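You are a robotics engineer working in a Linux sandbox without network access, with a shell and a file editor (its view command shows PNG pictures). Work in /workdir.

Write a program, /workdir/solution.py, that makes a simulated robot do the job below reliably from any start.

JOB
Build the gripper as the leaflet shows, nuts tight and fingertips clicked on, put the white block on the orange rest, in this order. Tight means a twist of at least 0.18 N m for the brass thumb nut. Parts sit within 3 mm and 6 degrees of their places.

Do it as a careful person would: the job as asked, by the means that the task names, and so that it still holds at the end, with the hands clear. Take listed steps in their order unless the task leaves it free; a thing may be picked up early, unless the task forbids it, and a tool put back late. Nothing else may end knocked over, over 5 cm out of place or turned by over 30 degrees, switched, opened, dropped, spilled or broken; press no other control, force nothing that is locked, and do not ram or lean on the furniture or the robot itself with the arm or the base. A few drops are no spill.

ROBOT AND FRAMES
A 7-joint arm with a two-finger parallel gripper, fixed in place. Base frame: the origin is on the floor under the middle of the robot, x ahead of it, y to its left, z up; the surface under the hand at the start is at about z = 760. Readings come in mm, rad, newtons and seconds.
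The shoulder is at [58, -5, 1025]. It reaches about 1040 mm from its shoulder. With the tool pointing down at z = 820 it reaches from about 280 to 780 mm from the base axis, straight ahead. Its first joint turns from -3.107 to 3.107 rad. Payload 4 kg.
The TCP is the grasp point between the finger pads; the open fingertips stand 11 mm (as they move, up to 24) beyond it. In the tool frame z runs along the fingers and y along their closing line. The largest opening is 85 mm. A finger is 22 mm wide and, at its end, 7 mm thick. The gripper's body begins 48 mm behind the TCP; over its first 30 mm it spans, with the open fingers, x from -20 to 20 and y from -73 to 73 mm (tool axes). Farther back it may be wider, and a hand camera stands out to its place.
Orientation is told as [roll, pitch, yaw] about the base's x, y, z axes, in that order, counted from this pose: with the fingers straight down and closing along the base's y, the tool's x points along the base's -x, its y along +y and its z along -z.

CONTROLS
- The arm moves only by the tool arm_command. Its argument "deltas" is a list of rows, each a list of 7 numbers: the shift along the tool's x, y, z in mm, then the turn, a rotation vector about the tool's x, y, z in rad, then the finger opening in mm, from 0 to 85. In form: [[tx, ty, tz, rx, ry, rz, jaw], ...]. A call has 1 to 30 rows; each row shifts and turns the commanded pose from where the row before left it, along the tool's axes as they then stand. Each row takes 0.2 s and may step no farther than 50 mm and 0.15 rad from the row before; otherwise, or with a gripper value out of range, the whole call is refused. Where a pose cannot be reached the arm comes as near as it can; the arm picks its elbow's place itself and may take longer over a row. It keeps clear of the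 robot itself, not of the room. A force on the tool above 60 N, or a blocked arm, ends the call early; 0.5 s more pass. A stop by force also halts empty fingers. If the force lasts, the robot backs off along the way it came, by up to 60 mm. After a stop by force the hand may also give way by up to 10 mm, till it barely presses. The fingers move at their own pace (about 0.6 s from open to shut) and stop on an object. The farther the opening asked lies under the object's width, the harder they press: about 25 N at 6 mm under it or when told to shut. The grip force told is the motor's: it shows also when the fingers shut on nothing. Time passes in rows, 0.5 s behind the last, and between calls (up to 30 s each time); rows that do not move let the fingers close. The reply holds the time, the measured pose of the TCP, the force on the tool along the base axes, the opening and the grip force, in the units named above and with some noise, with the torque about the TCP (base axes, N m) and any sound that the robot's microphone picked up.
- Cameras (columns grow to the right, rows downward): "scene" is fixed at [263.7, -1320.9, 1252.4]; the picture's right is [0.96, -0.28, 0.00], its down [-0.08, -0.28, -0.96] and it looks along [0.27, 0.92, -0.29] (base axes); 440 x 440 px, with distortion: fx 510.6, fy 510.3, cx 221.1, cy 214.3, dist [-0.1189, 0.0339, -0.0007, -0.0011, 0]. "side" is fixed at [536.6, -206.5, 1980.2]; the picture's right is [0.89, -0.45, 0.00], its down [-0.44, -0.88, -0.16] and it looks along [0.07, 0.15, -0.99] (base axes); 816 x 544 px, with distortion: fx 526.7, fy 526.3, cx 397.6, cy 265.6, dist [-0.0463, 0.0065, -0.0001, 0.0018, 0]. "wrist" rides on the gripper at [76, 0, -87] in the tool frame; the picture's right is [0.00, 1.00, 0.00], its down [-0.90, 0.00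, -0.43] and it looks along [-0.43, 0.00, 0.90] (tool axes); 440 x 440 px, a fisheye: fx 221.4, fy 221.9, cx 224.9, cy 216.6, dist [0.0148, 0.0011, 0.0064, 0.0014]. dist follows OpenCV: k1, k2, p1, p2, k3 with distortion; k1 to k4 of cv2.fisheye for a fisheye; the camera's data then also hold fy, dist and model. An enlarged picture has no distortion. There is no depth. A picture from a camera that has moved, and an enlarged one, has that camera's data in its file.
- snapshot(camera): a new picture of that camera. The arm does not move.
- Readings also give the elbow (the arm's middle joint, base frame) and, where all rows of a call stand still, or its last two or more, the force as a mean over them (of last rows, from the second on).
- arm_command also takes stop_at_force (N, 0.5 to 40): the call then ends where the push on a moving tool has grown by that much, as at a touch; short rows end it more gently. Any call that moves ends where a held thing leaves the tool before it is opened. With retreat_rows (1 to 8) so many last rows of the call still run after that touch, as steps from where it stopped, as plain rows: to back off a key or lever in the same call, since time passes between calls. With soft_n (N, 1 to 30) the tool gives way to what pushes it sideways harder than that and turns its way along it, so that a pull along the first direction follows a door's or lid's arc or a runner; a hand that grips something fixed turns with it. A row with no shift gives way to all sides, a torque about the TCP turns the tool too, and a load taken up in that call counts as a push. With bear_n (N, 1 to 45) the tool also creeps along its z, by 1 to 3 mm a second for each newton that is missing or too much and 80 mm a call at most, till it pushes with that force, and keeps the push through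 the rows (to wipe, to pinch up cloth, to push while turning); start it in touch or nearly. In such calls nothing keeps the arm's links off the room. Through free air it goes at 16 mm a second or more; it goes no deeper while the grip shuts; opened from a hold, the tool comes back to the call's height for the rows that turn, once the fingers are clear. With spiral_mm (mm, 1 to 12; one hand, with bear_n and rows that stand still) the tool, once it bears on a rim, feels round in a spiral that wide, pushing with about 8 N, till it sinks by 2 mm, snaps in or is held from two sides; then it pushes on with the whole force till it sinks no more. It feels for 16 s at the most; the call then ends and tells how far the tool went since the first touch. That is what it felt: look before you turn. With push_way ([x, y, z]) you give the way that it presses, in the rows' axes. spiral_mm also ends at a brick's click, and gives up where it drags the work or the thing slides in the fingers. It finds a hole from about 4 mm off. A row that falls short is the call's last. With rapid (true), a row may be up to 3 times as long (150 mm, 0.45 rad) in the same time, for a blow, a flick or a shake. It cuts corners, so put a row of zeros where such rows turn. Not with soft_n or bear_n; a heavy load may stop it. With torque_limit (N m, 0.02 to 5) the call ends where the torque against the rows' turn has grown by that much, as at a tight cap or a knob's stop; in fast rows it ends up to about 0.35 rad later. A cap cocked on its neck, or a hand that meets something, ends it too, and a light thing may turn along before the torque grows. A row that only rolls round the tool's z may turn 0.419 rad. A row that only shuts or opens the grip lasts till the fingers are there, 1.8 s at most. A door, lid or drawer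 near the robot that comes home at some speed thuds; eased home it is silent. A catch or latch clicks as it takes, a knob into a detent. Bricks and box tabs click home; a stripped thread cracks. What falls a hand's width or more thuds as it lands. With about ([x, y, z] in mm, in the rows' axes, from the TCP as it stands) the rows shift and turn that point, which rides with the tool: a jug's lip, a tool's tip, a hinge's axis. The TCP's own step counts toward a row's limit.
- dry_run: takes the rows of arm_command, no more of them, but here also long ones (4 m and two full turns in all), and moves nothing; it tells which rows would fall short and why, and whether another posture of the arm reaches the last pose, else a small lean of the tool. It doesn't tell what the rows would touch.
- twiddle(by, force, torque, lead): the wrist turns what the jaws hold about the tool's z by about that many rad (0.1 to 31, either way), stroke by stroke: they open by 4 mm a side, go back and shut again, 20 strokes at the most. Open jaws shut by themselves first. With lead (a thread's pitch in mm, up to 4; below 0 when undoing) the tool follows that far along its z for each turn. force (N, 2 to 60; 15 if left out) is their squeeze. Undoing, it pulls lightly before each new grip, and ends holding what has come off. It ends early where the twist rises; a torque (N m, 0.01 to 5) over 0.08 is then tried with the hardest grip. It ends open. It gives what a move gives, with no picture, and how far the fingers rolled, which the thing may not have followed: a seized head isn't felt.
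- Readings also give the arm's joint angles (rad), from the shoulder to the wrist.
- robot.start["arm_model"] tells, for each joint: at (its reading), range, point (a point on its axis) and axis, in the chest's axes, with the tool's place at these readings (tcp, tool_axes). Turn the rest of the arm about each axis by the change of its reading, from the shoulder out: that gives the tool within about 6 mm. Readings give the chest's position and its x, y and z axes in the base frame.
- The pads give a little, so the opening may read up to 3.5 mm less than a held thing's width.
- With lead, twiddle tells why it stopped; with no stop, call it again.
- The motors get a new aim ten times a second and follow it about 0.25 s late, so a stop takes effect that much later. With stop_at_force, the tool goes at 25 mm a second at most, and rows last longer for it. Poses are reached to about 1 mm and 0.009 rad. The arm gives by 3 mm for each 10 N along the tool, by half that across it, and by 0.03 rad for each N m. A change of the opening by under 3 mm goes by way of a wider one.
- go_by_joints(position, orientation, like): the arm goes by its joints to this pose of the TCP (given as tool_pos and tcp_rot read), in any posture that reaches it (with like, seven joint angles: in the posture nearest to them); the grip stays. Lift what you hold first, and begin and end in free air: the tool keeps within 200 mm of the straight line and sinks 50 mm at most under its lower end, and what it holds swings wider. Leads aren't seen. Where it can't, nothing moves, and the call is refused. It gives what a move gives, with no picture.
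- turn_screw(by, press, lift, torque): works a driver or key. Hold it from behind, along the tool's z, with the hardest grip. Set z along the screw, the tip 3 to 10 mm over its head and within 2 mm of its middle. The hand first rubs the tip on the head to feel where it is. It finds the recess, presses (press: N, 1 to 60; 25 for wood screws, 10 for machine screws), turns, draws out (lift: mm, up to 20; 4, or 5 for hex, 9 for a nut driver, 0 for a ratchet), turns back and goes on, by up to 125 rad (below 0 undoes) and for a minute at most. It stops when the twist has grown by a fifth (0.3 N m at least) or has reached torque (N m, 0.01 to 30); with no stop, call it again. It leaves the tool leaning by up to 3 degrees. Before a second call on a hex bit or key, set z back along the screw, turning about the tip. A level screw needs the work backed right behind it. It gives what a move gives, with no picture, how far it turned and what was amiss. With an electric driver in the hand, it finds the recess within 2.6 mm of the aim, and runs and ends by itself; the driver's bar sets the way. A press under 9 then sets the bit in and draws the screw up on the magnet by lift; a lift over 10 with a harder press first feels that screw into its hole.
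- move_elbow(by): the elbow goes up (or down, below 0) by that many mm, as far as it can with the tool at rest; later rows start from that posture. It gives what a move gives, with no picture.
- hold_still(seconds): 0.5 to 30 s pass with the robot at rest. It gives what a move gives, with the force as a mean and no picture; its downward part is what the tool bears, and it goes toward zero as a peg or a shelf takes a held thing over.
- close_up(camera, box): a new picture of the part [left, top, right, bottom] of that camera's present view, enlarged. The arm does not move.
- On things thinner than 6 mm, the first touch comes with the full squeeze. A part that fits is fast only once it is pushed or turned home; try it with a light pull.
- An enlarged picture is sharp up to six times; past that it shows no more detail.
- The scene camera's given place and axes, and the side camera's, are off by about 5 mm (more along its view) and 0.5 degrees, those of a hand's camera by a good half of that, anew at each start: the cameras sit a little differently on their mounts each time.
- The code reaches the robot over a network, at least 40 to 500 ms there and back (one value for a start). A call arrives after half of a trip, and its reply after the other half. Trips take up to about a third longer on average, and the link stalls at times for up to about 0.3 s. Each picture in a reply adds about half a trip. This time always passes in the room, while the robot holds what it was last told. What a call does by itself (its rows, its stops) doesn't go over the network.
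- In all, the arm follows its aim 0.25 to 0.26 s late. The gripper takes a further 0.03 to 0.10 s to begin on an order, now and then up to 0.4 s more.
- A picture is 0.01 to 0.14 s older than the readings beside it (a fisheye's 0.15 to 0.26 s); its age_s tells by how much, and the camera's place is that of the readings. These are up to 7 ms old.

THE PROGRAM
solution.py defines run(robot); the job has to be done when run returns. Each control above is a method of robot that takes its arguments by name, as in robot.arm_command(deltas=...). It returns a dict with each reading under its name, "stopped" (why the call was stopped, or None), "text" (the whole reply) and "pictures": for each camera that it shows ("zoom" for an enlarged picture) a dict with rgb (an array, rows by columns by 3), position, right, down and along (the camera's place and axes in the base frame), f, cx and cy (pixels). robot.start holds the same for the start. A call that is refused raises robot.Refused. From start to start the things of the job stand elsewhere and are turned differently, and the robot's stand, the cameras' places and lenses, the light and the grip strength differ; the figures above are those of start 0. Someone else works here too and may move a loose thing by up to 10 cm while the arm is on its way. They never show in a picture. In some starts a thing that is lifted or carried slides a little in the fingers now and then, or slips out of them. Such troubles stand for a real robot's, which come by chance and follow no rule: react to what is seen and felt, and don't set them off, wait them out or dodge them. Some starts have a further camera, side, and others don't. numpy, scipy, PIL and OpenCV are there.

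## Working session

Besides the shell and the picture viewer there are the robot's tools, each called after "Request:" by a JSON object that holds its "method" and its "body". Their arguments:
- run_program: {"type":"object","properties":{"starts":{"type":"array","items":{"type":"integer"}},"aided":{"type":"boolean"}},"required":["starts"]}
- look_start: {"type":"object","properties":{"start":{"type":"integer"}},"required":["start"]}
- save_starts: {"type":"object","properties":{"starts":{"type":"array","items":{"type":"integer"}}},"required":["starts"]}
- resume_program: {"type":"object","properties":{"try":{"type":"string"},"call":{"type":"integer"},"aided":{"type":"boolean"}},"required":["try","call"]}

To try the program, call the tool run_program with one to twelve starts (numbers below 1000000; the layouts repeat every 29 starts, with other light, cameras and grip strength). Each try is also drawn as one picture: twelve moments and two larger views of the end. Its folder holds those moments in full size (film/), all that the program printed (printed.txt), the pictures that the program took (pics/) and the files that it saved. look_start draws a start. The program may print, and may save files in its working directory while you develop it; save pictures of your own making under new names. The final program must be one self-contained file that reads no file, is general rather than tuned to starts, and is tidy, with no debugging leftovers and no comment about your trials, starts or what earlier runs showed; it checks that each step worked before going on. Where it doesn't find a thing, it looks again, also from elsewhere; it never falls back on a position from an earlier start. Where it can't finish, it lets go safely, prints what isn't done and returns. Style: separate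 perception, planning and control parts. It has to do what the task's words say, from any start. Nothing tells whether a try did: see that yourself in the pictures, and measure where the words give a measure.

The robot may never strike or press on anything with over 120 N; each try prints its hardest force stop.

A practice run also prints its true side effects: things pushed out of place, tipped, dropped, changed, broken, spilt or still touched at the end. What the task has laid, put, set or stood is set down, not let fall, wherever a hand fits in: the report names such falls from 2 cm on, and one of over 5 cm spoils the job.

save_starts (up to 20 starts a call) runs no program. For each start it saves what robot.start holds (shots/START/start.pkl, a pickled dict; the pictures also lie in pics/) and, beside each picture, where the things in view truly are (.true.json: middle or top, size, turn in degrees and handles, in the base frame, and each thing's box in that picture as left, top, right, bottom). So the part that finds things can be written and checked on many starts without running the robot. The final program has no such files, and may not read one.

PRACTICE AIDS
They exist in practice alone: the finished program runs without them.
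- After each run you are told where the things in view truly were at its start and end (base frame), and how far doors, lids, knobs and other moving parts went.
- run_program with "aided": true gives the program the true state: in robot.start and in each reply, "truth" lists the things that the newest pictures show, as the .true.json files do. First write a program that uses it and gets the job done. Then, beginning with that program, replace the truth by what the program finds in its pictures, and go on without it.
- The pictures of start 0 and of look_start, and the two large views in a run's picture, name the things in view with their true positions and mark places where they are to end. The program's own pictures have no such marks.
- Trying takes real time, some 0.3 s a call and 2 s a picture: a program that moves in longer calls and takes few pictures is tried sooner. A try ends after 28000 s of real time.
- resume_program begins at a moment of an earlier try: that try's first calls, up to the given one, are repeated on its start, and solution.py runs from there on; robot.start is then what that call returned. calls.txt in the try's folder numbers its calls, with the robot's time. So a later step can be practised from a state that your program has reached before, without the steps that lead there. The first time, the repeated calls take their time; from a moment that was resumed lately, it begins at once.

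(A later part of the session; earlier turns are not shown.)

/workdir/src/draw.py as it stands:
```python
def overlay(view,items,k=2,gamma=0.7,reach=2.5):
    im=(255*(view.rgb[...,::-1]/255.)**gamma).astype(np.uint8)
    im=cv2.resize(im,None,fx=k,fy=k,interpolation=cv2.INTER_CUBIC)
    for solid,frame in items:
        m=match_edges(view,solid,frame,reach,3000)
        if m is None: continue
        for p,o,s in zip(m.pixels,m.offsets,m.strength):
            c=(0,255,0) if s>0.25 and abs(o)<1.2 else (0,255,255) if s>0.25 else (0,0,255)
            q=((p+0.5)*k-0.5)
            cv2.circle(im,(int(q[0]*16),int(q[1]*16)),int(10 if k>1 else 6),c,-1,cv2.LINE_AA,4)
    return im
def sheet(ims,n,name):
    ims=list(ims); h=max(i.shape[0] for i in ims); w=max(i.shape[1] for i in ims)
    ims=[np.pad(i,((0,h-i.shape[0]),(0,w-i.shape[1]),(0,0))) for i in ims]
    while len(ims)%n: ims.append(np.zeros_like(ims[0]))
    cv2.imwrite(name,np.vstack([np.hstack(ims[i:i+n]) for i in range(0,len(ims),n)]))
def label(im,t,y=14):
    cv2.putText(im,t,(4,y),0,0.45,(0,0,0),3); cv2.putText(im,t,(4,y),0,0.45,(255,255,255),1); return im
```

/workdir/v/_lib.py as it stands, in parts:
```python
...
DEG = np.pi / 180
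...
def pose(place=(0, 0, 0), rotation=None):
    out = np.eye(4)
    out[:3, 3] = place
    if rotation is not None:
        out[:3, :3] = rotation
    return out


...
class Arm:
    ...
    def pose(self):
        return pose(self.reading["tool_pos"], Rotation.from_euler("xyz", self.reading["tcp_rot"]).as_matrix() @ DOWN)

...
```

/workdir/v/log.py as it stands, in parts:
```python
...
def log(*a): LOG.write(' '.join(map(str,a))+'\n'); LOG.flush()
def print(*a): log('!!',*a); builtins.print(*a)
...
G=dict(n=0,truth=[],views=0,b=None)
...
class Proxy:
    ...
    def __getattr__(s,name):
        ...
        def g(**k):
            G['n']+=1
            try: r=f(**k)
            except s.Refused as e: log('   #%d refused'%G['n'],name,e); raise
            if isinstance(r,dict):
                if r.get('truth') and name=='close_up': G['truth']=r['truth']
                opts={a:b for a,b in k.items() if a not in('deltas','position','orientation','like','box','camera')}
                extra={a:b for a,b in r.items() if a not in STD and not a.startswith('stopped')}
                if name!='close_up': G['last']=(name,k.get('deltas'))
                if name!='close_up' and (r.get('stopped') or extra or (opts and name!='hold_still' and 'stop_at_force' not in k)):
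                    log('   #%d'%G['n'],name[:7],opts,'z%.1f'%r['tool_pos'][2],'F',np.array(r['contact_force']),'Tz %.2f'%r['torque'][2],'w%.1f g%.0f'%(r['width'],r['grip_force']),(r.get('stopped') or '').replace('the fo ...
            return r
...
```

```bash
cd /workdir && cat src/s20_view* src/s30_find*
```

```text
# ======================================================================================
# Perception: pictures and the fit of a shape to their edges
# ======================================================================================

def camera_pose(picture):
    axes = np.column_stack([picture["right"], picture["down"], picture["along"]])
    return pose(picture["position"], Rotation.from_matrix(axes).as_matrix())


class View:
    """An enlarged (pinhole) picture with its camera's pose, and what stood in its way."""

    def __init__(self, picture, mount=None, blockers=()):
        self.rgb = np.ascontiguousarray(picture["rgb"])
        self.f, self.middle = picture["f"], np.array([picture["cx"], picture["cy"]], float)
        self.told = camera_pose(picture)
        self.frame = self.told if mount is None else self.told @ mount
        self.blockers = list(blockers)
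        self._slopes = None

    def coarsen(self, point, size):
        """Shrinks the picture if its pixels at a point are finer than a size."""
        scale = self.pixel_size(point) / size
        if scale < 1:
            self.rgb = cv2.resize(self.rgb, None, fx=scale, fy=scale, interpolation=cv2.INTER_AREA)
            self.f, self.middle = self.f * scale, (self.middle + 0.5) * scale - 0.5

    @property
    def eye(self):
        return self.frame[:3, 3]

    def project(self, points):
        local = (np.asarray(points, float) - self.eye) @ self.frame[:3, :3]
        return self.middle + self.f * local[..., :2] / np.maximum(local[..., 2:], 1e-3)

    def ground_point(self, z):
        """What the middle of the picture shows at a given height."""
        ray = self.frame[:3, :3] @ np.r_[(np.array(self.rgb.shape[1::-1]) / 2 - self.middle) / self.f, 1.0]
        return self.eye + ray * (z - self.eye[2]) / ray[2]

    def shows(self, pixels, margin=2):
        size = np.array(self.rgb.shape[1::-1])
        return np.all((pixels > margin) & (pixels < size - 1 - margin), axis=-1)

    def blocked(self, points):
        hidden = np.zeros(len(points), bool)
        for solid, frame in self.blockers:
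            back = inverse(frame)
            hidden |= solid.hides(apply(back, points), apply(back, self.eye))
        return hidden

    def pixel_size(self, point):
        return float((point - self.eye) @ self.frame[:3, 2]) / self.f

    def slopes(self):
        """Colour gradients along columns and rows, and the local brightness."""
        if self._slopes is None:
            smooth = cv2.GaussianBlur(self.rgb.astype(np.float32), (0, 0), 0.9)
            self._slopes = (cv2.Sobel(smooth, -1, 1, 0, scale=0.125), cv2.Sobel(smooth, -1, 0, 1, scale=0.125),
                            cv2.blur(smooth.mean(2), (7, 7)))
        return self._slopes


def sample(image, pixels):
    pixels = pixels.astype(np.float32)
    return cv2.remap(image, pixels[..., 0], pixels[..., 1], cv2.INTER_LINEAR, borderMode=cv2.BORDER_REPLICATE)


Matches = namedtuple("Matches", "index points pixels normals offsets strength weights")


def match_edges(view, solid, frame, reach, limit=450):
    """For the shape's visible edge points, the likeliest picture edge within reach (pixels)."""
    index, outline = solid.edges_seen_from(apply(inverse(frame), view.eye))
    every = len(index) // limit + 1
    index, outline = index[::every], outline[::every]
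    points = apply(frame, solid.points[index])
    pixels = view.project(points)
    keep = view.shows(pixels, 3)
    keep[keep] = ~view.blocked(points[keep])
    if keep.sum() < 5:
        return None
    index, outline, points, pixels = index[keep], outline[keep], points[keep], pixels[keep]
    tangents = unit(view.project(points + 0.1 * solid.tangents[index] @ frame[:3, :3].T) - pixels)
    normals = np.c_[-tangents[:, 1], tangents[:, 0]]
    steps = np.arange(-np.ceil(reach) - 1, np.ceil(reach) + 1.1)
    line = pixels[:, None] + steps[:, None] * normals[:, None]
    by_column, by_row, brightness = view.slopes()
    along_line = [line + shift * tangents[:, None] for shift in (-1.5, 0, 1.5)]
    slope_u = sum(sample(by_column, spot) for spot in along_line) / 3
    slope_v = sum(sample(by_row, spot) for spot in along_line) / 3
    n_u, n_v = normals[:, 0, None, None], normals[:, 1, None, None]
    across = np.sqrt(np.mean((slope_u * n_u + slope_v * n_v) ** 2, axis=2))
    lengthwise = np.sqrt(np.mean((slope_v * n_u - slope_u * n_v) ** 2, axis=2))
    left, mid, right = across[:, :-2], across[:, 1:-1], across[:, 2:]
    contrast = ((across - 1.2 * lengthwise - 0.25) / (sample(brightness, line) + 40))[:, 1:-1]
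    strength = np.where((mid > left) & (mid >= right), np.maximum(contrast, 0), 0)
    strength = strength / (strength + 0.015)
    offsets = steps[1:-1] + 0.5 * (left - right) / np.minimum(left - 2 * mid + right, -1e-6) * (strength > 0)
    best = np.argmax(strength ** 2 * np.exp(-1.5 * (offsets / reach) ** 2), axis=1)
    rows = np.arange(len(index))
    weights = solid.weights[index] * np.where(outline, 1.0, 0.7)
    return Matches(index, points, pixels, normals, offsets[rows, best], strength[rows, best], weights)


def pixel_pull(view, matches):
    """How each match's offset changes as its point moves in the base frame (pixels per mm)."""
    local = (matches.points - view.eye) @ view.frame[:3, :3]
    depth = local[:, 2:]
    inward = -np.sum(matches.normals * local[:, :2], axis=1, keepdims=True) / depth
    return (view.f / depth * np.c_[matches.normals, inward]) @ view.frame[:3, :3].T


def robust_step(jacobian, offsets, weights, scale, stiffness, strain):
    """Least-squares step that plays down outliers, with springs toward the expected values."""
    step = np.zeros(jacobian.shape[1])
    for narrowing in (1.5, 1.0, 0.7):
        rest = (offsets - jacobian @ step) / (scale * narrowing)
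        weighted = jacobian.T * (weights / (1 + rest ** 2) ** 2)
        step = np.linalg.solve(weighted @ jacobian + stiffness + 1e-3 * np.eye(len(step)),
                               weighted @ offsets - stiffness @ strain)
    return step


def support(views, solid, frame, tolerance=1.2):
    """Share (0 to 1) of the shape's visible edges that the pictures bear out."""
    found = total = 0.0
    for view in views:
        matches = match_edges(view, solid, frame, 2 * tolerance)
        if matches is not None:
            found += np.sum(matches.weights * matches.strength * np.exp(-0.5 * (matches.offsets / tolerance) ** 2))
            total += matches.weights.sum()
    return found / total if total > 12 else 0.0


def fit_pose(views, solid, frame, reach=4.0, expected=None, springs=None, rounds=9):
    """Moves the shape from a first guess (good to about reach mm) onto the pictures' edges.

    springs is a 6 x 6 stiffness (shift of the shape's centre, then turn, in base axes) that
    draws the result toward the expected pose.
    """
    expected = frame if expected is None else expected
    springs = np.zeros((6, 6)) if springs is None else springs
    damping = np.diag([0.3] * 3 + [0.3 * solid.radius ** 2] * 3)
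    for progress in np.minimum(np.linspace(0, 1.25, rounds), 1):
        centre = apply(frame, solid.centre)
        rows, offsets, weights, scales = [], [], [], []
        for view in views:
            pixels = max(2.0, reach / view.pixel_size(centre)) ** (1 - progress) * 2.0 ** progress
            matches = match_edges(view, solid, frame, pixels)
            if matches is not None:
                pull = pixel_pull(view, matches)
                rows.append(np.c_[pull, np.cross(matches.points - centre, pull)])
                offsets.append(matches.offsets)
                weights.append(matches.weights * matches.strength ** 2)
                scales.append(np.full(len(pull), 0.6 * pixels))
        if not rows:
            break
        strain = np.r_[centre - apply(expected, solid.centre), turn_vector(frame[:3, :3] @ expected[:3, :3].T)]
        strain = np.linalg.solve(springs + damping, springs @ strain)
        step = robust_step(np.vstack(rows), np.concatenate(offsets), np.concatenate(weights),
                           np.concatenate(scales), springs + damping, strain)
        frame = shifted(turned_about(frame, step[3:], centre), step[:3])
    return frame



# ======================================================================================
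# Perception: finding the loose parts
# ======================================================================================

EDGE_BINS, TEMPLATE_POINTS = 12, 48
Sighting = namedtuple("Sighting", "kind frame grade evidence")


class Ground:
    """The table, and the boards and boxes that lie on it as (solid, frame)."""

    def __init__(self, table_z):
        self.table_z, self.slabs = table_z, []

    def height(self, points, margin=0.0):
        heights = np.full(np.shape(points)[:-1], self.table_z)
        for solid, frame in self.slabs:
            over = np.all(np.abs(apply(inverse(frame), points)[..., :2]) < solid.high[:2] + margin, axis=-1)
            heights = np.where(over, np.maximum(heights, frame[2, 3] + solid.high[2]), heights)
        return heights

    def gap(self, points, margin=0.0):
        return float(np.min(points[:, 2] - self.height(points, margin)))


def sphere_points(count):
    z = 1 - 2 * (np.arange(count) + 0.5) / count
    around = np.arange(count) * np.pi * (3 - np.sqrt(5))
    return np.c_[np.sqrt(1 - z * z) * np.cos(around), np.sqrt(1 - z * z) * np.sin(around), z]


VIEW_DIRECTIONS = sphere_points(240)


def fair_weights(places, normals, weights, near):
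    """Weights for edge points in a picture such that edges which fall together count once,
    and such that all sides of the outline count about alike, however short they are."""
    offsets = places[:, None] - places
    crowd = (dot(offsets, offsets) < near ** 2) & (np.abs(normals @ normals.T) > 0.8)
    once = weights / crowd.sum(1)
    outward = normals * np.where(dot(normals, places - places.mean(0)) < 0, -1, 1)[:, None]
    alike = (outward @ outward.T > 0.92) @ once
    return once, once / (alike + 0.06 * once.sum())


@lru_cache(maxsize=None)
def template_points(solid):
    """For each of the view directions, a fixed number of the edge points that show from there."""
    table = []
    for direction in VIEW_DIRECTIONS:
        index, outline = solid.edges_seen_from(solid.centre + 300 * direction)
        axes = axes_along(direction, X)[:, :2]
        normals = unit(np.cross(solid.tangents[index], direction) @ axes)
        weights = solid.weights[index] * np.where(outline, 1.0, 0.6)
        weights = np.cumsum(fair_weights(solid.points[index] @ axes, normals, weights, 2.6)[1])
        shares = (np.arange(TEMPLATE_POINTS) + 0.5) / TEMPLATE_POINTS
        table.append(index[np.searchsorted(weights, shares * weights[-1])])
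    return np.array(table)


@lru_cache(maxsize=None)
def attitudes(kind, spacing_degrees, anyhow):
    """The rotations in which a part may lie, with the height of its middle over its lowest point."""
    solid, ups = kind.solid, []
    depth = solid.centre - solid.corners
    for up in np.vstack([Z, Y, -Y, X, -X, -Z, sphere_points(1500)]):
        is_new = not ups or np.max(kind.twins @ up @ np.transpose(ups)) < np.cos(spacing_degrees * DEG)
        if is_new and np.max(depth @ up) < np.max(depth[:, 2]) + 12 and (anyhow or kind.is_usual(up)):
            ups.append(up)
    yaws = np.linspace(0, 2 * np.pi, 4 * int(max(0.3 * solid.radius, 5)), endpoint=False)
    rotations = np.array([turn(Z * yaw) @ turn(shortest_turn(up, Z)) for up in ups for yaw in yaws])
    return rotations, np.max(rotations[:, 2] @ depth.T, axis=1)


def colour_classes(rgb):
    """For each colour of parts, which pixels could have it."""
    hue, saturation, value = hue_saturation_value(rgb)
    brownish_or_bluish = ((hue > 8) & (hue < 50) & (value < 0.6)) | ((hue > 180) & (hue < 212))
    pale = saturation < np.where(brownish_or_bluish, 0.17, 0.3)
    red = ((hue < 11) | (hue > 335)) & (saturation > 0.25) & (value > 0.2)
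    brass = (hue > 29) & (hue < 70) & (saturation > 0.45)
    return {"grey": pale, "white": pale & (value > 0.35), "red": red,
            "brass": brass | ((value > 0.9) & (hue < 100)),
            "blue": (hue > 198) & (hue < 235) & (saturation > 0.38),
            "dark": (pale & (value < 0.6)) | red | brass}


def turn_apart(kind, a, b):
    """The angle between two rotations of a part, given its symmetry."""
    return np.arccos(np.clip((np.max(np.einsum("ij,kij->k", a.T @ b, kind.twins)) - 1) / 2, -1, 1))


class Scan:
    """A picture laid flat on a level chart, for finding parts by their colours and outlines."""

    BORDER = 90

    def __init__(self, view, middle, half):
        self.view, self.chart = view, Chart(pose(middle), half, half, 1.0)
        self.known = view.shows(view.project(self.chart.points), 1)
        smooth = cv2.GaussianBlur(view.rgb, (0, 0), max(0.3, 0.4 / view.pixel_size(middle)))
        self.rgb = self.chart.painted(smooth, view.project)

    def flattened(self, points):
        """The chart's cells in which points show."""
        eye = self.view.eye
        return self.chart.cells(eye + (points - eye) * (self.chart.frame[2, 3] - eye[2]) / (points - eye)[..., 2:])

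    @cached_property
    def responses(self):
        """For each direction, how clear an edge across it runs through or near each cell."""
        smooth = cv2.GaussianBlur(self.rgb.astype(np.float32), (0, 0), 0.7)
        by_x, by_y = cv2.Sobel(smooth, -1, 1, 0, scale=0.125), cv2.Sobel(smooth, -1, 0, 1, scale=0.125)
        xx, yy, xy = (by_x * by_x).mean(2), (by_y * by_y).mean(2), (by_x * by_y).mean(2)
        contrast = np.maximum(np.sqrt(xx + yy) - 0.5, 0) / (cv2.blur(smooth.mean(2), (5, 5)) + 40)
        contrast *= cv2.erode(self.known.astype(np.uint8), np.ones((7, 7), np.uint8))
        peak = contrast / np.maximum(cv2.dilate(contrast, np.ones((3, 3), np.uint8)), 1e-6)
        strength, doubled = peak ** 2 * contrast / (contrast + 0.02), np.arctan2(2 * xy, xx - yy)
        layers = []
        for angle in np.arange(EDGE_BINS) * 2 * np.pi / EDGE_BINS:
            layer = strength * np.maximum(np.cos(doubled - angle), 0) ** 2
            layers.append(sum(cv2.dilate(layer, cv2.getStructuringElement(cv2.MORPH_ELLIPSE, (size, size)))
                              for size in (3, 5, 7)) / 3)
        border = (0, 0), (self.BORDER, self.BORDER), (self.BORDER, self.BORDER)
        return np.pad((255 * np.array(layers)).astype(np.uint8), border)

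    @cached_property
    def seeds(self):
        """For each colour of parts, the cells where the middle of such a part could show."""
        filled = np.where(self.known[..., None], self.rgb, np.median(self.rgb[self.known], axis=0).astype(np.uint8))
        usual = cv2.medianBlur(filled, 71).astype(int)
        change = filled - usual
        odd = np.abs(change).max(2) + 1.5 * np.ptp(change, axis=2) > 14 + 0.12 * usual.max(2)
        colour, bright = colour_classes(self.rgb), self.rgb.max(2)

        def patches(mask, least_width, margin):
< truncated lines 305-309 >
... | colour["brass"]) & odd & (bright > 70)
        return {"grey": patches(odd & colour["grey"] & (bright > 50), 7, 1),
                "white": patches(odd & colour["white"] & (bright > 140), 4, 3),
                "brass": patches(odd & colour["brass"] & (bright > 70), 6, 3),
                "blue": patches(odd & colour["blue"], 9, 0),
                "red": patches(colour["red"] & (bright > 90), 29, -6),
                "dark": (patches(odd & colour["dark"] & (bright < 140), 11, 2)
                         | patches(marks, 3, 16) & patches(colour["dark"], 11, 0) & ~patches(marks, 15, 4))}

    def search(self, kind, cells, floor_z, spacing_degrees, anyhow, keep):
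        """The best distinct poses of a part whose middle shows in one of the cells, as (score, frame)."""
        solid, eye = kind.solid, self.view.eye
        rotations, heights = attitudes(kind, spacing_degrees, anyhow)

        def middles(cell, z):
            ray = self.chart.places(cell) - eye
            return eye + ray * (np.asarray(z)[..., None] - eye[2]) / ray[2]

        centres = middles(cells.mean(0), floor_z + heights)
        facing = np.einsum("nji,nj->ni", rotations, eye - centres) @ VIEW_DIRECTIONS.T
        index = template_points(solid)[np.argmax(facing, axis=1)]
        points = centres[:, None] + (solid.points[index] - solid.centre) @ rotations.transpose(0, 2, 1)
        flat = self.flattened(points)
        along = self.flattened(points + solid.tangents[index] @ rotations.transpose(0, 2, 1)) - flat
        bins = np.rint(np.arctan2(-along[..., 0], along[..., 1]) * EDGE_BINS / np.pi).astype(np.int32) % EDGE_BINS
        offsets = np.clip(np.rint(flat - cells.mean(0)), -self.BORDER, self.BORDER).astype(np.int32) + self.BORDER
        rows, columns = self.responses.shape[1:]
        places = (bins * rows + offsets[..., 1]) * columns + offsets[..., 0]
        scores = np.zeros((len(rotations), len(cells)), np.uint16)
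        for place in places.T:
            scores += self.responses.ravel()[place[:, None] + cells[:, 1] * columns + cells[:, 0]]
        found = []
        for best in np.argsort(scores.max(1))[::-1][:40 * keep]:
            rotation, cell = rotations[best], np.argmax(scores[best])
            if all(turn_apart(kind, rotation, other[:3, :3]) > 1.4 * spacing_degrees * DEG for _, other in found):
                place = middles(cells[cell], floor_z + heights[best]) - rotation @ solid.centre
                found.append((scores[best, cell] / (255 * TEMPLATE_POINTS), pose(place, rotation)))
                if len(found) == keep:
                    break
        return found


def middle_of(kind, frame):
    return apply(frame, kind.solid.centre)


def misfit(kind, frame, goal):
    """How far a part's farthest corner is from where it should be."""
    corners = kind.solid.corners
    return min(np.linalg.norm(apply(twin, corners) - apply(goal, corners), axis=1).max()
               for twin in (kind.twin_frames(frame) if not kind.is_round else [squared_up(frame, goal)]))


def squared_up(frame, goal):
    """The frame of a round part, turned about its own axis to match another."""
    return pose(frame[:3, 3], axes_along(frame[:3, 2], goal[:3, 0]))


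def colour_grade(view, kind, frame):
    """How well (0 to 1) a part's outline is filled with its colour, and holds that colour in."""
    points = apply(frame, kind.solid.skin)
    pixels, size = view.project(points), view.pixel_size(middle_of(kind, frame))
    shown = view.shows(pixels[::3]) & ~view.blocked(points[::3])
    if shown.sum() < 10:
        return 0.0
    inside = sample(view.rgb, pixels[::3][shown][None])
    coloured = colour_classes(inside)[kind.colour][0]
    corner = pixels.min(0) - 10 / size
    cells = np.rint((pixels - corner) * size).astype(int)
    mask = np.ones(cells.max(0) + 11, np.uint8)
    mask[cells[:, 0], cells[:, 1]] = 0
    ring = corner + np.argwhere(np.abs(cv2.distanceTransform(mask, cv2.DIST_L2, 3) - 4) < 0.6) / size
    outside = sample(view.rgb, ring[None])[0].astype(float)
    own = np.median(inside[0], axis=0)
    leak = np.mean(np.abs(outside - own).max(1) < 3 + 0.08 * own.max())
    return min(1.0, 0.25 + coloured.mean()) * min(1.0, 0.2 + shown.mean()) * np.clip(1.1 - 2 * leak, 0.5, 1)


def judged(views, kind, frame):
    """A sighting: how well the pictures bear out its edges and colour, and how much edge it explains."""
    grades, edges = np.zeros((2, len(views)))
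    for number, view in enumerate(views):
        matches = match_edges(view, kind.solid, frame, 2.4, limit=300)
        if matches is not None:
            near = 2.6 / view.pixel_size(middle_of(kind, frame))
            once, fair = fair_weights(matches.pixels, matches.normals, matches.weights, near)
            hits = matches.strength * np.exp(-0.5 * (matches.offsets / 1.2) ** 2)
            grades[number] = np.average(hits, weights=fair) * colour_grade(view, kind, frame)
            edges[number] = 5.2 * once.sum()
    return Sighting(kind, frame, grades.mean(), (grades.mean() - 0.3) * edges.mean())


def fit_on_ground(view, kind, frame, ground):
    """A part's pose from one picture: how far away it is follows from its lying on the ground."""
    for reach, rounds in ((4.0, 5), (2.5, 4)):
        ray = middle_of(kind, frame) - view.eye
        drop = np.clip(ground.gap(apply(frame, kind.solid.corners), -2), -12, 12)
        frame = shifted(frame, -ray * drop / ray[2])
        frame = fit_pose([view], kind.solid, frame, reach, springs=np.diag([0, 0, 10, 0, 0, 0]), rounds=rounds)
    return frame


def overlap(a, b):
    """Whether two sightings claim the same room, and so cannot both be true."""
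    if length(middle_of(a.kind, a.frame) - middle_of(b.kind, b.frame)) > a.kind.solid.radius + b.kind.solid.radius:
        return False
    small, large = sorted((a, b), key=lambda sighting: sighting.kind.solid.radius)
    points = [apply(sighting.frame, sighting.kind.solid.skin)[:, :2] for sighting in (small, large)]
    return np.mean(cKDTree(points[1]).query(points[0][::5])[0] < 2.5) > 0.4


def distinct(sightings):
    kept = []
    for sighting in sorted(sightings, key=lambda sighting: -sighting.evidence):
        if not any(overlap(sighting, other) for other in kept):
            kept.append(sighting)
    return kept


def find_parts(scan, kinds, ground, allowed, anyhow):
    """Sightings of loose parts in one wide picture, among the allowed cells of its scan."""
    sightings = []
    for kind in kinds:
        cells = np.argwhere((scan.seeds[kind.colour] & scan.known & allowed)[::3, ::3])[:, ::-1] * 3
        groups, guesses = cells[:, 0] // 45 * 100 + cells[:, 1] // 45, []
        for group in np.unique(groups):
            some = cells[groups == group]
            floor_z = min(ground.height(scan.chart.places(some)).mean(), ground.table_z + 10)
            guesses += scan.search(kind, some, floor_z, 28, anyhow, keep=2)
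        tried = []
        for score, frame in sorted(guesses, key=lambda guess: -guess[0]):
            rivals = [other for other, place in tried if length(place - middle_of(kind, frame)) < kind.solid.radius]
            if score > 0.36 and len(rivals) < 3 and score > 0.85 * max(rivals, default=0):
                tried.append((score, middle_of(kind, frame)))
                sighting = judged([scan.view], kind, fit_on_ground(scan.view, kind, frame, ground))
                if sighting.grade > 0.3:
                    sightings.append(sighting)
    return distinct(sightings)


def settled(views, kind, frame, ground):
    """The best sighting near a pose. A part that may well lie flat on one of its sides is taken to."""
    solid = kind.solid
    free = judged(views, kind, fit_pose(views, solid, frame, 1.5, rounds=5))
    up = free.frame[2, :3]
    sides = [Z, -Z] + ([unit(up * (1, 1, 0))] if kind.is_round else [X, -X, Y, -Y])
    side = max(sides, key=lambda side: side @ up)
    if angle_between(side, up) > 25 * DEG:
        return free
    level = turned_about(free.frame, shortest_turn(free.frame[:3, :3] @ side, Z), middle_of(kind, free.frame))
    level = fit_pose(views, solid, level, 2.5, springs=level_springs(False), rounds=7)
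    gap = ground.gap(apply(level, solid.corners), -1)
    if abs(gap) < 2.5:
        level = fit_pose(views, solid, shifted(level, -Z * gap), 1.0, springs=level_springs(True), rounds=4)
    level = judged(views, kind, level)
    return level if level.grade > free.grade - (0.07 if abs(gap) < 2.5 else 0.0) else free


def line_darkness(views, frame, line, normals, across):
    """How much darker a line on a part is than what lies a step across it, or None where it does not show."""
    profiles = []
    lines = apply(frame, line + np.linspace(-2, 2, 17)[:, None, None] * across)
    for view in views:
        facing = (dot(normals @ frame[:3, :3].T, unit(view.eye - lines[8])) > 0.25) & ~view.blocked(lines[8])
        if facing.any():
            profiles.append(np.log(sample(view.rgb, view.project(lines[:, facing])).mean(2) + 10))
    if not profiles:
        return None
    profile = np.hstack(profiles).mean(1)
    return float(np.max(np.minimum(profile[:-8], profile[8:]) - profile[4:-4]))


def right_way_up(views, frame):
    """A fingertip's outline is the same upside down, but it has a slot below and a groove near its top."""
    places, directions = spread_along(rectangle(-15, 15, -10.85, 10.85), 0.5)

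    def likelihood(option):
        groove = line_darkness(views, option, at_height(places, GROOVE_Z), np.cross(at_height(directions, 0), Z), Z)
        slot = line_darkness(views, option, np.linspace(-5 * X, 5 * X, 20), -Z, 4.5 * Y)
        return (groove or 0.0) + (0.0 if slot is None else min(slot, 0.3) - 0.12)

    return max(frame, turned_about(frame, frame[:3, 0] * np.pi, middle_of(FINGERTIP, frame)), key=likelihood)


def identify(views, kinds, near, ground, anyhow=False):
    """The sighting that best explains close pictures of the spot near a point."""
    guesses, floor_z = [], float(ground.height(near))
    for view in views:
        scan = Scan(view, near, max(kind.solid.radius for kind in kinds) + 25)
        cells = np.argwhere(np.linalg.norm(scan.chart.points - near, axis=2)[::2, ::2] < 15)[:, ::-1] * 2
        for kind in kinds:
            guesses += [(score, kind, frame, view) for score, frame in scan.search(kind, cells, floor_z, 16, anyhow, 5)]
    guesses.sort(key=lambda guess: -guess[0] * guess[1].solid.radius ** 0.2)
    sightings = []
    for _, kind, frame, view in guesses[:12]:
        frame = fit_pose(views, kind.solid, fit_on_ground(view, kind, frame, ground), 5.0, rounds=10)
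        sighting = judged(views, kind, frame)
        afloat = abs(ground.gap(apply(frame, kind.solid.corners), -1))
        sightings.append(sighting._replace(evidence=sighting.evidence * np.clip(1.1 - afloat / 25, 0.6, 1)))
    best = max(sightings, key=lambda sighting: sighting.evidence)
    best = settled(views, best.kind, best.frame, ground)
    return best._replace(frame=right_way_up(views, best.frame)) if best.kind is FINGERTIP else best


def find_mats(views, jig):
    """The blue mats beside the jig, as (solid, frame)."""
    chart = Chart(jig @ pose(Z * MAT.high[2]), 700, 350, 3.0)
    blue = np.zeros(chart.points.shape[:2], bool)
    for view in views:
        hue, saturation, value = hue_saturation_value(chart.painted(view.rgb, view.project))
        blue |= (hue > 180) & (hue < 216) & (saturation > 0.14) & (value > 0.35)
    blue &= np.abs(apply(inverse(jig), chart.points)[..., 0]) > JIG.high[0] + 6
    blue = cv2.morphologyEx(blue.astype(np.uint8), cv2.MORPH_OPEN, np.ones((13, 13), np.uint8))
    mats = []
    for frame, long_side, short_side, _ in chart.rectangles(blue):
        if long_side * short_side > 0.6 * 4 * MAT.high[0] * MAT.high[1]:
            mats.append((MAT, fit_pose(views, MAT, frame @ pose(-Z * MAT.high[2]), 12, springs=level_springs(True))))
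    return mats


def find_block(view, table_z):
    """The best sighting of the white block in a wide picture, at whatever height it lies, or None."""
    chart = Chart(pose(view.ground_point(table_z)), 330, 330, 1.5)
    _, saturation, value = hue_saturation_value(chart.painted(view.rgb, view.project))
    white = cv2.morphologyEx(((saturation < 0.15) & (value > 0.6)).astype(np.uint8), cv2.MORPH_OPEN, np.ones((9, 9)))
    size, sightings = BLOCK.solid.high - BLOCK.solid.low, []
    for patch, long_side, short_side, fill in chart.rectangles(white):
        for top in table_z + size[2] + np.arange(0, 200, 15):
            scale = (view.eye[2] - top) / (view.eye[2] - table_z)
            spare = size[0] - scale * long_side
            if fill > 0.8 and 0.9 < scale * short_side / size[1] < 1.35 and -14 < spare < 55:
                middle = view.eye + scale * (patch[:3, 3] - view.eye) - Z * size[2]
                for end in (-1, 1) if spare > 8 else (0,):
                    guess = pose(middle + end * spare / 2 * patch[:3, 0], patch[:3, :3])
                    sightings.append(judged([view], BLOCK, fit_pose([view], BLOCK.solid, guess, 5,
                                                                    springs=level_springs(False))))
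    return max(sightings, key=lambda sighting: sighting.grade, default=None)


def find_carton(view, block, table_z):
    """The box on which the block lies, as (solid, frame); a generous one if its outline is unclear."""
    chart = Chart(block, 220, 160, 2.0)
    hue, saturation, value = hue_saturation_value(chart.painted(view.rgb, view.project))
    light = (value > 0.5) & (((hue > 20) & (hue < 55) & (saturation < 0.6)) | (saturation < 0.15))
    frame, size = block, (270, 120)
    for patch, *sides, fill in chart.rectangles(cv2.morphologyEx(light.astype(np.uint8), cv2.MORPH_OPEN, np.ones((9, 9)))):
        if fill > 0.8 and sides[1] < 150 and np.all(np.abs(apply(inverse(patch), block[:3, 3])[:2]) < np.divide(sides, 2)):
            frame, size = patch, sides
    height = block[2, 3] - table_z
    return slab_shape(*size, height), shifted(frame, -Z * height)


def find_in_hand(view, kind, expected):
    """Where a held part is: it can have slid along the pads and turned about the closing line."""
    axes, pivot = view.tool[:3, :3], view.tool[:3, 3] + 18 * view.tool[:3, 2]

    def fitted(guess, reach, slide_springs):
        springs = [axes @ np.diag(stiffness) @ axes.T for stiffness in (slide_springs, (3e6, 2e3, 3e6))]
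        return judged([view], kind, fit_pose([view], kind.solid, guess, reach, expected, block_diag(*springs)))

    best = fitted(expected, 1.5, (150, 300, 80))
    if best.grade < 0.55 or length(middle_of(kind, best.frame) - middle_of(kind, expected)) > 1.2:
        for slide, pitch in itertools.product((0 * X, 3 * Z, 7 * Z, 3 * X, -3 * X), (0, -0.15, 0.15)):
            other = fitted(shifted(turned_about(expected, axes[:, 1] * pitch, pivot), axes @ slide), 3.0, (10, 300, 2))
            if other.grade > best.grade + 0.03:
                best = other
    return best
```

```bash
cd /workdir && ls runs | tail -12; for s in 0 4 6; do echo == $s; grep -n "refused" runs/022_start$s/log.txt | head -3; done; grep -n -B12 -m1 "refused" runs/022_start4/log.txt | cut -c1-220;  grep -n -B8 -m1 "refused" runs/022_start6/log.txt | cut -c1-220
```

```text
021_start27
021_start56
022_start0
022_start1
022_start2
022_start3
022_start4
022_start5
022_start6
022_start7
022_start8
022_start9
== 0
146:   #355 refused go_by_joints it found no way there; nothing moved
148:   #356 refused go_by_joints it found no way there; nothing moved
150:   #357 refused go_by_joints it found no way there; nothing moved
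== 4
174:   #448 refused go_by_joints it found no way there; nothing moved
176:   #449 refused go_by_joints it found no way there; nothing moved
178:   #450 refused go_by_joints it found no way there; nothing moved
== 6
13:   #86 refused go_by_joints it found no way there; nothing moved
15:   #87 refused go_by_joints it found no way there; nothing moved
17:   #88 refused go_by_joints it found no way there; nothing moved
162-  slide True [ 0.2 -0.   1. ] F [-0.4  0.1  4.4]
163-  hand v101 g0.54 d [-0.1  0.1 -0. ] r [-0.  -0.3  0. ] err[ 0.6  0.2 -0.3] tilt0 aim d[-0.6  0.7 -2.1] r[ 0.1  0.1 -0.1]
164-  misfit 1.1
165-   #431 arm_com {} z859.4 F [-0.8  0.5  6.6] Tz 0.03 w22.2 g26  {'heard': 'snap'}
166-  clicked [ 0.8 -0.2  0.2]
167-  inspect v102 g0.70 d[ 1.1  1.2  0. ] r[ 0.   0.  -0.4] err[-0.1  0.8 -0.3] tilt0
168-STEP 13 fingertip call 436 clock 1064 real 1688 cpu 101
169-  inspect v103 g0.60 d[-0.2  0.  -0. ] r[-0.  -0.   0.1] err[ 0.6 -0.6 -0.4] tilt0
170-  to_seat None
171-  to_mat 1.5(g0.1 s0.3 e1.1) w30 o41/37 lean 26/42 0s
172-  confirm v104 d[ 0.2  0.1  1.4] r[-0.  -0.4  0. ] err[ 0.6 -1.   0.4] tilt90
173-  took w30.4 g26
174:   #448 refused go_by_joints it found no way there; nothing moved
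5-STEP 0 servo call 58 clock 119 real 321 cpu 53
6-  id v18 servo g0.45 [ 635.  534.  770.] t90 err[-0.1  0.6 -0.1] tilt90 2s
7-  id v20 link g0.18 [ 625.  527.  788.] t96 err[256.  -25.7   8.6] tilt17 2s
8-  id v22 link g0.19 [ 680.  539.  767.] t90 err[311.  -13.7 -12.4] tilt17 2s
9-  to_seat None
10-  to_mat 0.8(g0.3 s0.3 e0.2) w40 o51/47 lean 15/15 1s
11-  confirm v24 d[ 0.7  0.   0.3] r[ 0.  -0.4 -0. ] err[ 0.   1.3 -0.1] tilt90
12-  took w40.0 g42
13:   #86 refused go_by_joints it found no way there; nothing moved
```

```bash
cd /workdir && cat v/vw.py; cat v/h1.py; cat dev.py; head -c 1500 runs/022_start4/calls.txt; ls runs/022_start4
```

```text
import dev; from dev import *; dev.lib(globals())
np.set_printoptions(precision=1,suppress=True,linewidth=200)
KN={k.name:k for k in KINDS}
def getv(run,n):
    run=glob.glob('/workdir/runs/'+run+'*')[0] if not os.path.isdir('/workdir/runs/'+run) else '/workdir/runs/'+run
    z=pickle.load(open('%s/vw/%d.pkl'%(run,n),'rb')); S=z['state']; t=z['told']
    B=Bench(); d=lambda l:[Sighting(KN[s[0]],*s[1:]) for s in l]
    B.jig=S['jig']; B.ground.table_z=S['tz']; B.ground.slabs=[(MAT if h is None else slab_shape(2*h[0],2*h[1],h[2]),f) for h,f in S['slabs']]
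    B.seated,B.glimpsed,B.examined=d(S['seated']),d(S['glimpsed']),d(S['examined'])
    v=View(dict(rgb=cv2.imdecode(z['jpg'],1),f=z['f'],cx=z['cx'],cy=z['cy'],position=t[:3,3],right=t[:3,0],down=t[:3,1],along=t[:3,2]),z['mount'],B.assembly()+B.cartons())
    v.tool=z['tool']; v.blockers.append((hand_shape(int(round(z['width']))),v.tool)); v.B=B; v.S=S; v.truth=z['truth']; v.n=n
    return v
if __name__=='__main__':
    ims=[]; k=float(os.environ.get('K',1))
    for a in sys.argv[2:]:
        run,n=(a.split(':') if ':' in a else (sys.argv[1],a)); n=n.rstrip('r'); v=getv(run,int(n)); B=v.B
        items=[(p.kind.solid,p.frame) for p in B.glimpsed+B.examined]
        if v.S['load']: items.append((KN[v.S['load'][0]].solid,v.tool@v.S['load'][1]))
        elif B.jig is not None and len(B.seated)<len(STEPS) and length((v.tool[:3,3]-B.jig[:3,3])[:2])<170: items.append((STEPS[len(B.seated)].kind.solid,B.jig@STEPS[len(B.seated)].seat))
        im=overlay(v,[] if a.endswith('r') else items,k=1); s=480*k/max(im.shape[:2]); ims.append(label(cv2.resize(im,None,fx=s,fy=s,interpolation=cv2.INTER_AREA),a))
    sheet(ims,min(len(ims),int(os.environ.get('N',3))),'v/a.png')
import re,glob,sys,numpy as np
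for f in sorted(glob.glob('/workdir/runs/%s*/log.txt'%sys.argv[1])):
    step=''; prev=''; n=0; out=[]
    for l in open(f):
        if l.startswith('STEP'): step=l.split()[2]
        if l.startswith('  hand') and prev.startswith('  took'):
            n+=1
            m=re.match(r'  hand v(\d+) g(\S+) d \[(.*?)\] r \[(.*?)\] err\[(.*?)\] tilt(\S+)',l)
            if m:
                d,r,e=[np.array(m.group(i).split(),float) for i in (3,4,5)]
                if np.linalg.norm(d)>1.3 or abs(r[1])>1.5 or np.linalg.norm(e)>1.8 or (m.group(6)!='None' and int(m.group(6))>1): out.append('  %s v%s g%s d%s r%.1f e%s t%s %s'%(step,m.group(1),m.group(2),d,r[1],e,m.group(6),prev.split()[1]))
        if l.startswith('  took') or l.startswith('  hand'): prev=l
    print(f.split('/')[-2],n); print('\n'.join(out))
import glob,pickle,json,sys,os,time
def load(upto='s99'):
    src=''.join(open(f).read() for f in sorted(glob.glob('/workdir/src/s[0-9][0-9]_*.py')) if os.path.basename(f)[:3]<=upto)
    return src
def lib(g,upto='s99'):
    src=load(upto); open('/workdir/v/_lib.py','w').write(src)
    exec(compile(src,'/workdir/v/_lib.py','exec'),g)
    exec(compile(open('/workdir/src/draw.py').read(),'/workdir/src/draw.py','exec'),g)
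1 8.3 s go_by_joints
2 9.8 s arm_command
3 10.3 s close_up
4 18.8 s go_by_joints
5 20.3 s arm_command
6 20.9 s close_up
7 23.0 s go_by_joints
8 24.4 s arm_command
9 24.9 s close_up
10 32.0 s go_by_joints
11 33.4 s arm_command
12 34.0 s close_up
13 41.1 s go_by_joints
14 42.5 s arm_command
15 43.1 s close_up
16 45.9 s go_by_joints
17 47.4 s arm_command
18 48.0 s close_up
19 55.5 s arm_command
20 61.4 s go_by_joints
21 63.5 s arm_command
22 66.1 s arm_command
23 67.7 s hold_still
24 68.9 s arm_command
25 73.2 s go_by_joints
26 75.2 s arm_command
27 75.7 s close_up
28 79.4 s go_by_joints
29 80.8 s arm_command
30 81.3 s close_up
31 83.7 s go_by_joints
32 85.3 s arm_command
33 85.9 s close_up
34 88.4 s go_by_joints
35 89.8 s arm_command
36 90.4 s close_up
37 93.5 s go_by_joints
38 95.0 s arm_command
39 95.5 s close_up
40 98.8 s go_by_joints
41 100.2 s arm_command
42 100.7 s close_up
43 103.5 s go_by_joints
44 105.1 s arm_command
45 105.5 s close_up
46 109.3 s go_by_joints
47 110.6 s arm_command
48 111.2 s close_up
49 116.7 s go_by_joints
50 118.1 s arm_command
51 118.6 s close_up
52 120.7 s go_by_joints
53 122.1 s arm_command
54 122.6 s close_up
55 155.5 s go_by_joints
56 156.9 s arm_command
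57 157.4 s close_up
58 160.2 s go_by_joints
59 161.6 s arm_command
60 162.1 s close_up
61 170.7 s go_by_joints
62 172.7 s arm_command
63 173.2 s close_up
64 177.1 s arm_command
65 178.5 s arm_command
66 180.0 s arm_command
67 181.9 s arm_command
68 183.4 s arm_command
69 191.3 s go_by_joints
7aim.txt
calls.txt
film
film.png
log.txt
pics
printed.txt
solution.py
state0.pkl
state1.pkl
state10.pkl
state11.pkl
state12.pkl
state13.pkl
state2.pkl
state3.pkl
state4.pkl
state5.pkl
state6.pkl
state7.pkl
state8.pkl
state9.pkl
vw
```

```bash
cd /workdir && python - <<'E'
import re
s=open('v/log.py').read()
s=s.replace("except s.Refused as e: log('   #%d refused'%G['n'],name,e); raise",
"""except s.Refused as e:
                log('   #%d refused'%G['n'],name,e)
                if name=='go_by_joints':
                    a=G['b'].arm; log('     from',a.pose[:3,3],np.array(a.reading['tcp_rot'])/DEG,a.joints/DEG,'to',np.array(k['position']),np.array(k['orientation'])/DEG,np.array(k.get('like',0))/DEG)
                raise""")
open('v/log.py','w').write(s)
E
echo "022_start6 0 1" > v/resume.txt; ./mk v/log.py; sed -n 130,150p runs/022_start0/log.txt | cut -c1-200
```

```text
2332 solution.py
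  steer [-0.2 -0.4 -0.3]
   #326 arm_com {'stop_at_force': 5} z839.7 F [ 1.1  0.4  0.1] Tz 0.00 w13.1 g25 stopped in row 9: FORCE; 
    F [-0.1  0.3  0.5] z839.7
    F [-0.3 -0.5  4.7] z839.6
    F [-0.2 -0.1  4.2] z839.6
    F [-0.6 -0.4  6.2] z839.5
  slide False [-0.6  0.   2.2] F [-0.2 -0.9  6.2]
  hand v41 g0.79 d [-0.  0.  0.] r [-0.   0.2  0. ] err[ 0.3 -0.3  0.8] tilt3 aim d[-0.6  0.4 -0.1] r[-0.1  0.1 -0.2]
  steer [-0.4 -0.1 -0.2]
   #343 arm_com {'stop_at_force': 5} z839.8 F [ 0.4  0.3  1. ] Tz 0.01 w13.1 g24 stopped in row 9: FORCE; 
    F [ 0.   0.1  0.5] z839.8
    F [-0.1 -0.2  4.3] z839.7
    F [ 0.1  0.   4.5] z839.7
    F [-0.7 -0.2  6. ] z839.6
  slide False [-0.3 -0.7  2.2] F [ 0.4 -0.3  6.2]
!! gear arm with seven teeth: it does not go onto its place
   #355 refused go_by_joints it found no way there; nothing moved
!! gear arm with seven teeth: the arm cannot go there (it found no way there; nothing moved)
   #356 refused go_by_joints it found no way there; nothing moved
!! gear arm with seven teeth: the arm cannot go there (it found no way there; nothing moved)
   #357 refused go_by_joints it found no way there; nothing moved
```

Request:
{"method": "resume_program", "body": {"try": "022_start6", "call": 58, "aided": true}}

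```text
start 6: the program ran to its end; ended at 186 s after 37 calls; force stops 0; side effects: gripper servo is still touched; picture: runs/023_start6/film.png
truly, at the start (base frame, mm): gripper jig middle [515.0, 140.0, 802.0], turned -90.0 degrees; gripper servo middle [635.0, 533.0, 770.0], turned 98.0 degrees; gear arm middle [600.0, 390.0, 777.0], turned 135.0 degrees; finger link middle [369.0, 553.0, 779.0], turned -25.0 degrees; gripper finger middle [362.0, -56.0, 774.0], turned 110.0 degrees; nylon spacer middle [572.0, -353.0, 770.0], turned 65.0 degrees; gear arm middle [487.0, 513.0, 780.0], turned 95.0 degrees; finger link middle [404.0, 288.0, 770.0], turned -113.0 degrees; gripper finger middle [489.0, -326.0, 768.0], turned 168.0 degrees; nylon spacer middle [456.0, -156.0, 780.0], turned -162.0 degrees; gear cover middle [428.0, -232.0, 774.0], turned 90.0 degrees; fingertip middle [507.0, -230.0, 778.0], turned 83.0 degrees; brass thumb nut middle [490.0, 385.0, 777.0], turned 44.0 degrees; fingertip middle [389.0, 40.0, 769.0], turned -120.0 degrees; brass thumb nut middle [592.0, 604.0, 767.0], turned 63.0 degrees; white block middle [752.0, 274.0, 883.0]
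truly, at the end (base frame, mm): gripper jig middle [515.0, 140.0, 802.0], turned -90.0 degrees; gripper servo middle [608.0, 509.0, 977.0], turned 97.0 degrees; gear arm middle [600.0, 390.0, 777.0], turned 135.0 degrees; finger link middle [369.0, 553.0, 779.0], turned -25.0 degrees; gripper finger middle [362.0, -56.0, 774.0], turned 110.0 degrees; nylon spacer middle [572.0, -353.0, 770.0], turned 65.0 degrees; gear arm middle [487.0, 513.0, 780.0], turned 95.0 degrees; finger link middle [404.0, 288.0, 770.0], turned -113.0 degrees; gripper finger middle [489.0, -326.0, 768.0], turned 168.0 degrees; nylon spacer middle [456.0, -156.0, 780.0], turned -162.0 degrees; gear cover middle [428.0, -232.0, 774.0], turned 90.0 degrees; fingertip middle [507.0, -230.0, 778.0], turned 83.0 degrees; brass thumb nut middle [490.0, 385.0, 777.0], turned 44.0 degrees; fingertip middle [389.0, 40.0, 769.0], turned -120.0 degrees; brass thumb nut middle [592.0, 604.0, 767.0], turned 63.0 degrees; white block middle [752.0, 274.0, 883.0]
servo: the arm cannot go there (it found no way there; nothing moved)
servo: the arm cannot go there (it found no way there; nothing moved)
servo: the arm cannot go there (it found no way there; nothing moved)
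servo: the arm cannot go there (it found no way there; nothing moved)
servo: the arm cannot go there (it found no way there; nothing moved)
servo: the arm cannot go there (it found no way there; nothing moved)
servo: the arm cannot go there (it found no way there; nothing moved)
servo: the arm cannot go there (it found no way there; nothing moved)
servo: the arm cannot go there (it found no way there; nothing moved)
Stopped: the servo could not be fitted
```

```bash
cd /workdir; grep -A1 refused runs/023_start6/log.txt | head -5 | cut -c1-260
```

```text
   #86 refused go_by_joints it found no way there; nothing moved
     from [ 603.9  518.3  954.5] [  0.  -14.7   7.6] [ 47.   64.2  -2.2  17.5  11.4  87.  140.3] to [ 510.  -125.9  954.2] [ -0. -15.  50.] [-25.2  23.6   0.   96.5 -16.9  57.2 -96. ]
--
   #87 refused go_by_joints it found no way there; nothing moved
     from [ 603.9  518.3  954.5] [  0.  -14.7   7.6] [ 47.   64.2  -2.2  17.5  11.4  87.  140.3] to [ 510.  -125.9  930.2] [ -0. -15.  50.] [-25.2  25.4   0.   98.8 -17.7  53.4 -94.5]
```

```bash
cd /workdir && cat > v/x1.py <<'E'

np.set_printoptions(precision=1,suppress=True,linewidth=220)
def run(robot):
    r=robot.hold_still(seconds=0.5)
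    def go(p,o,like=None):
        k=dict(position=list(map(float,p)),orientation=[float(a*DEG) for a in o])
        if like is not None: k['like']=[float(a*DEG) for a in like]
        try:
            r=robot.go_by_joints(**k); print('ok',p,o,np.array(r['joint angles'])/DEG,r['clock'],r['stopped']); return True
        except robot.Refused as e: print('no',p,o,like,e); return False
    home=([603.9,518.3,954.5],[0,-14.7,7.6],[47,64.2,-2.2,17.5,11.4,87,140.3])
    L=[-25.2,23.6,0,96.5,-16.9,57.2,-96.]
    tests=[([510,-125.9,954.2],[0,-15,50],L),([510,-125.9,954.2],[0,-15,50],None),([510,-125.9,1050],[0,-15,50],L),
      ([510,-125.9,954.2],[0,0,50],L),([510,-125.9,954.2],[0,-15,-50],[-25,23,0,96,10,60,150]),([600,200,954.2],[0,0,180],[20,30,0,80,0,70,20]),([600,200,954.2],[0,0,90],[20,30,0,80,0,70,-100])]
    for t in tests:
        if go(*t): go(*home)
E
./mk v/x1.py; sed -n 84,86p runs/023_start6/calls.txt
```

```text
2244 solution.py
84 177.8 s arm_command
85 179.4 s arm_command
86 186.3 s arm_command
```

Request:
{"method": "resume_program", "body": {"try": "022_start6", "call": 85}}

```text
start 6: the program ran to its end; ended at 233 s after 10 calls; force stops 0; side effects: gripper servo is still touched; picture: runs/024_start6/film.png
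truly, at the start (base frame, mm): gripper jig middle [515.0, 140.0, 802.0], turned -90.0 degrees; gripper servo middle [635.0, 533.0, 770.0], turned 98.0 degrees; gear arm middle [600.0, 390.0, 777.0], turned 135.0 degrees; finger link middle [369.0, 553.0, 779.0], turned -25.0 degrees; gripper finger middle [362.0, -56.0, 774.0], turned 110.0 degrees; nylon spacer middle [572.0, -353.0, 770.0], turned 65.0 degrees; gear arm middle [487.0, 513.0, 780.0], turned 95.0 degrees; finger link middle [404.0, 288.0, 770.0], turned -113.0 degrees; gripper finger middle [489.0, -326.0, 768.0], turned 168.0 degrees; nylon spacer middle [456.0, -156.0, 780.0], turned -162.0 degrees; gear cover middle [428.0, -232.0, 774.0], turned 90.0 degrees; fingertip middle [507.0, -230.0, 778.0], turned 83.0 degrees; brass thumb nut middle [490.0, 385.0, 777.0], turned 44.0 degrees; fingertip middle [389.0, 40.0, 769.0], turned -120.0 degrees; brass thumb nut middle [592.0, 604.0, 767.0], turned 63.0 degrees; white block middle [752.0, 274.0, 883.0]
truly, at the end (base frame, mm): gripper jig middle [515.0, 140.0, 802.0], turned -90.0 degrees; gripper servo middle [619.0, 520.0, 931.0], turned 97.0 degrees; gear arm middle [600.0, 390.0, 777.0], turned 135.0 degrees; finger link middle [369.0, 553.0, 779.0], turned -25.0 degrees; gripper finger middle [362.0, -56.0, 774.0], turned 110.0 degrees; nylon spacer middle [572.0, -353.0, 770.0], turned 65.0 degrees; gear arm middle [487.0, 513.0, 780.0], turned 95.0 degrees; finger link middle [404.0, 288.0, 770.0], turned -113.0 degrees; gripper finger middle [489.0, -326.0, 768.0], turned 168.0 degrees; nylon spacer middle [456.0, -156.0, 780.0], turned -162.0 degrees; gear cover middle [428.0, -232.0, 774.0], turned 90.0 degrees; fingertip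 middle [507.0, -230.0, 778.0], turned 83.0 degrees; brass thumb nut middle [490.0, 385.0, 777.0], turned 44.0 degrees; fingertip middle [389.0, 40.0, 769.0], turned -120.0 degrees; brass thumb nut middle [592.0, 604.0, 767.0], turned 63.0 degrees; white block middle [752.0, 274.0, 883.0]
no [510, -125.9, 954.2] [0, -15, 50] [-25.2, 23.6, 0, 96.5, -16.9, 57.2, -96.0] it found no way there; nothing moved
no [510, -125.9, 954.2] [0, -15, 50] None it found no way there; nothing moved
no [510, -125.9, 1050] [0, -15, 50] [-25.2, 23.6, 0, 96.5, -16.9, 57.2, -96.0] it found no way there; nothing moved
no [510, -125.9, 954.2] [0, 0, 50] [-25.2, 23.6, 0, 96.5, -16.9, 57.2, -96.0] it found no way there; nothing moved
ok [510, -125.9, 954.2] [0, -15, -50] [-10.2  19.2  -0.9 103.3  13.5  46.8 130.9] 210.3 None
ok [603.9, 518.3, 954.5] [0, -14.7, 7.6] [ 46.6  64.7  -5.9  16.6  15.1  87.8 139.9] 215.3 None
ok [600, 200, 954.2] [0, 0, 180] [ 33.1  41.5  26.3  65.5 -17.4  76.7  -8.8] 223.8 None
ok [603.9, 518.3, 954.5] [0, -14.7, 7.6] [ 47.2  64.   -1.1  17.8  10.3  86.8 140.4] 232.5 None
no [600, 200, 954.2] [0, 0, 90] [20, 30, 0, 80, 0, 70, -100] it found no way there; nothing moved
```

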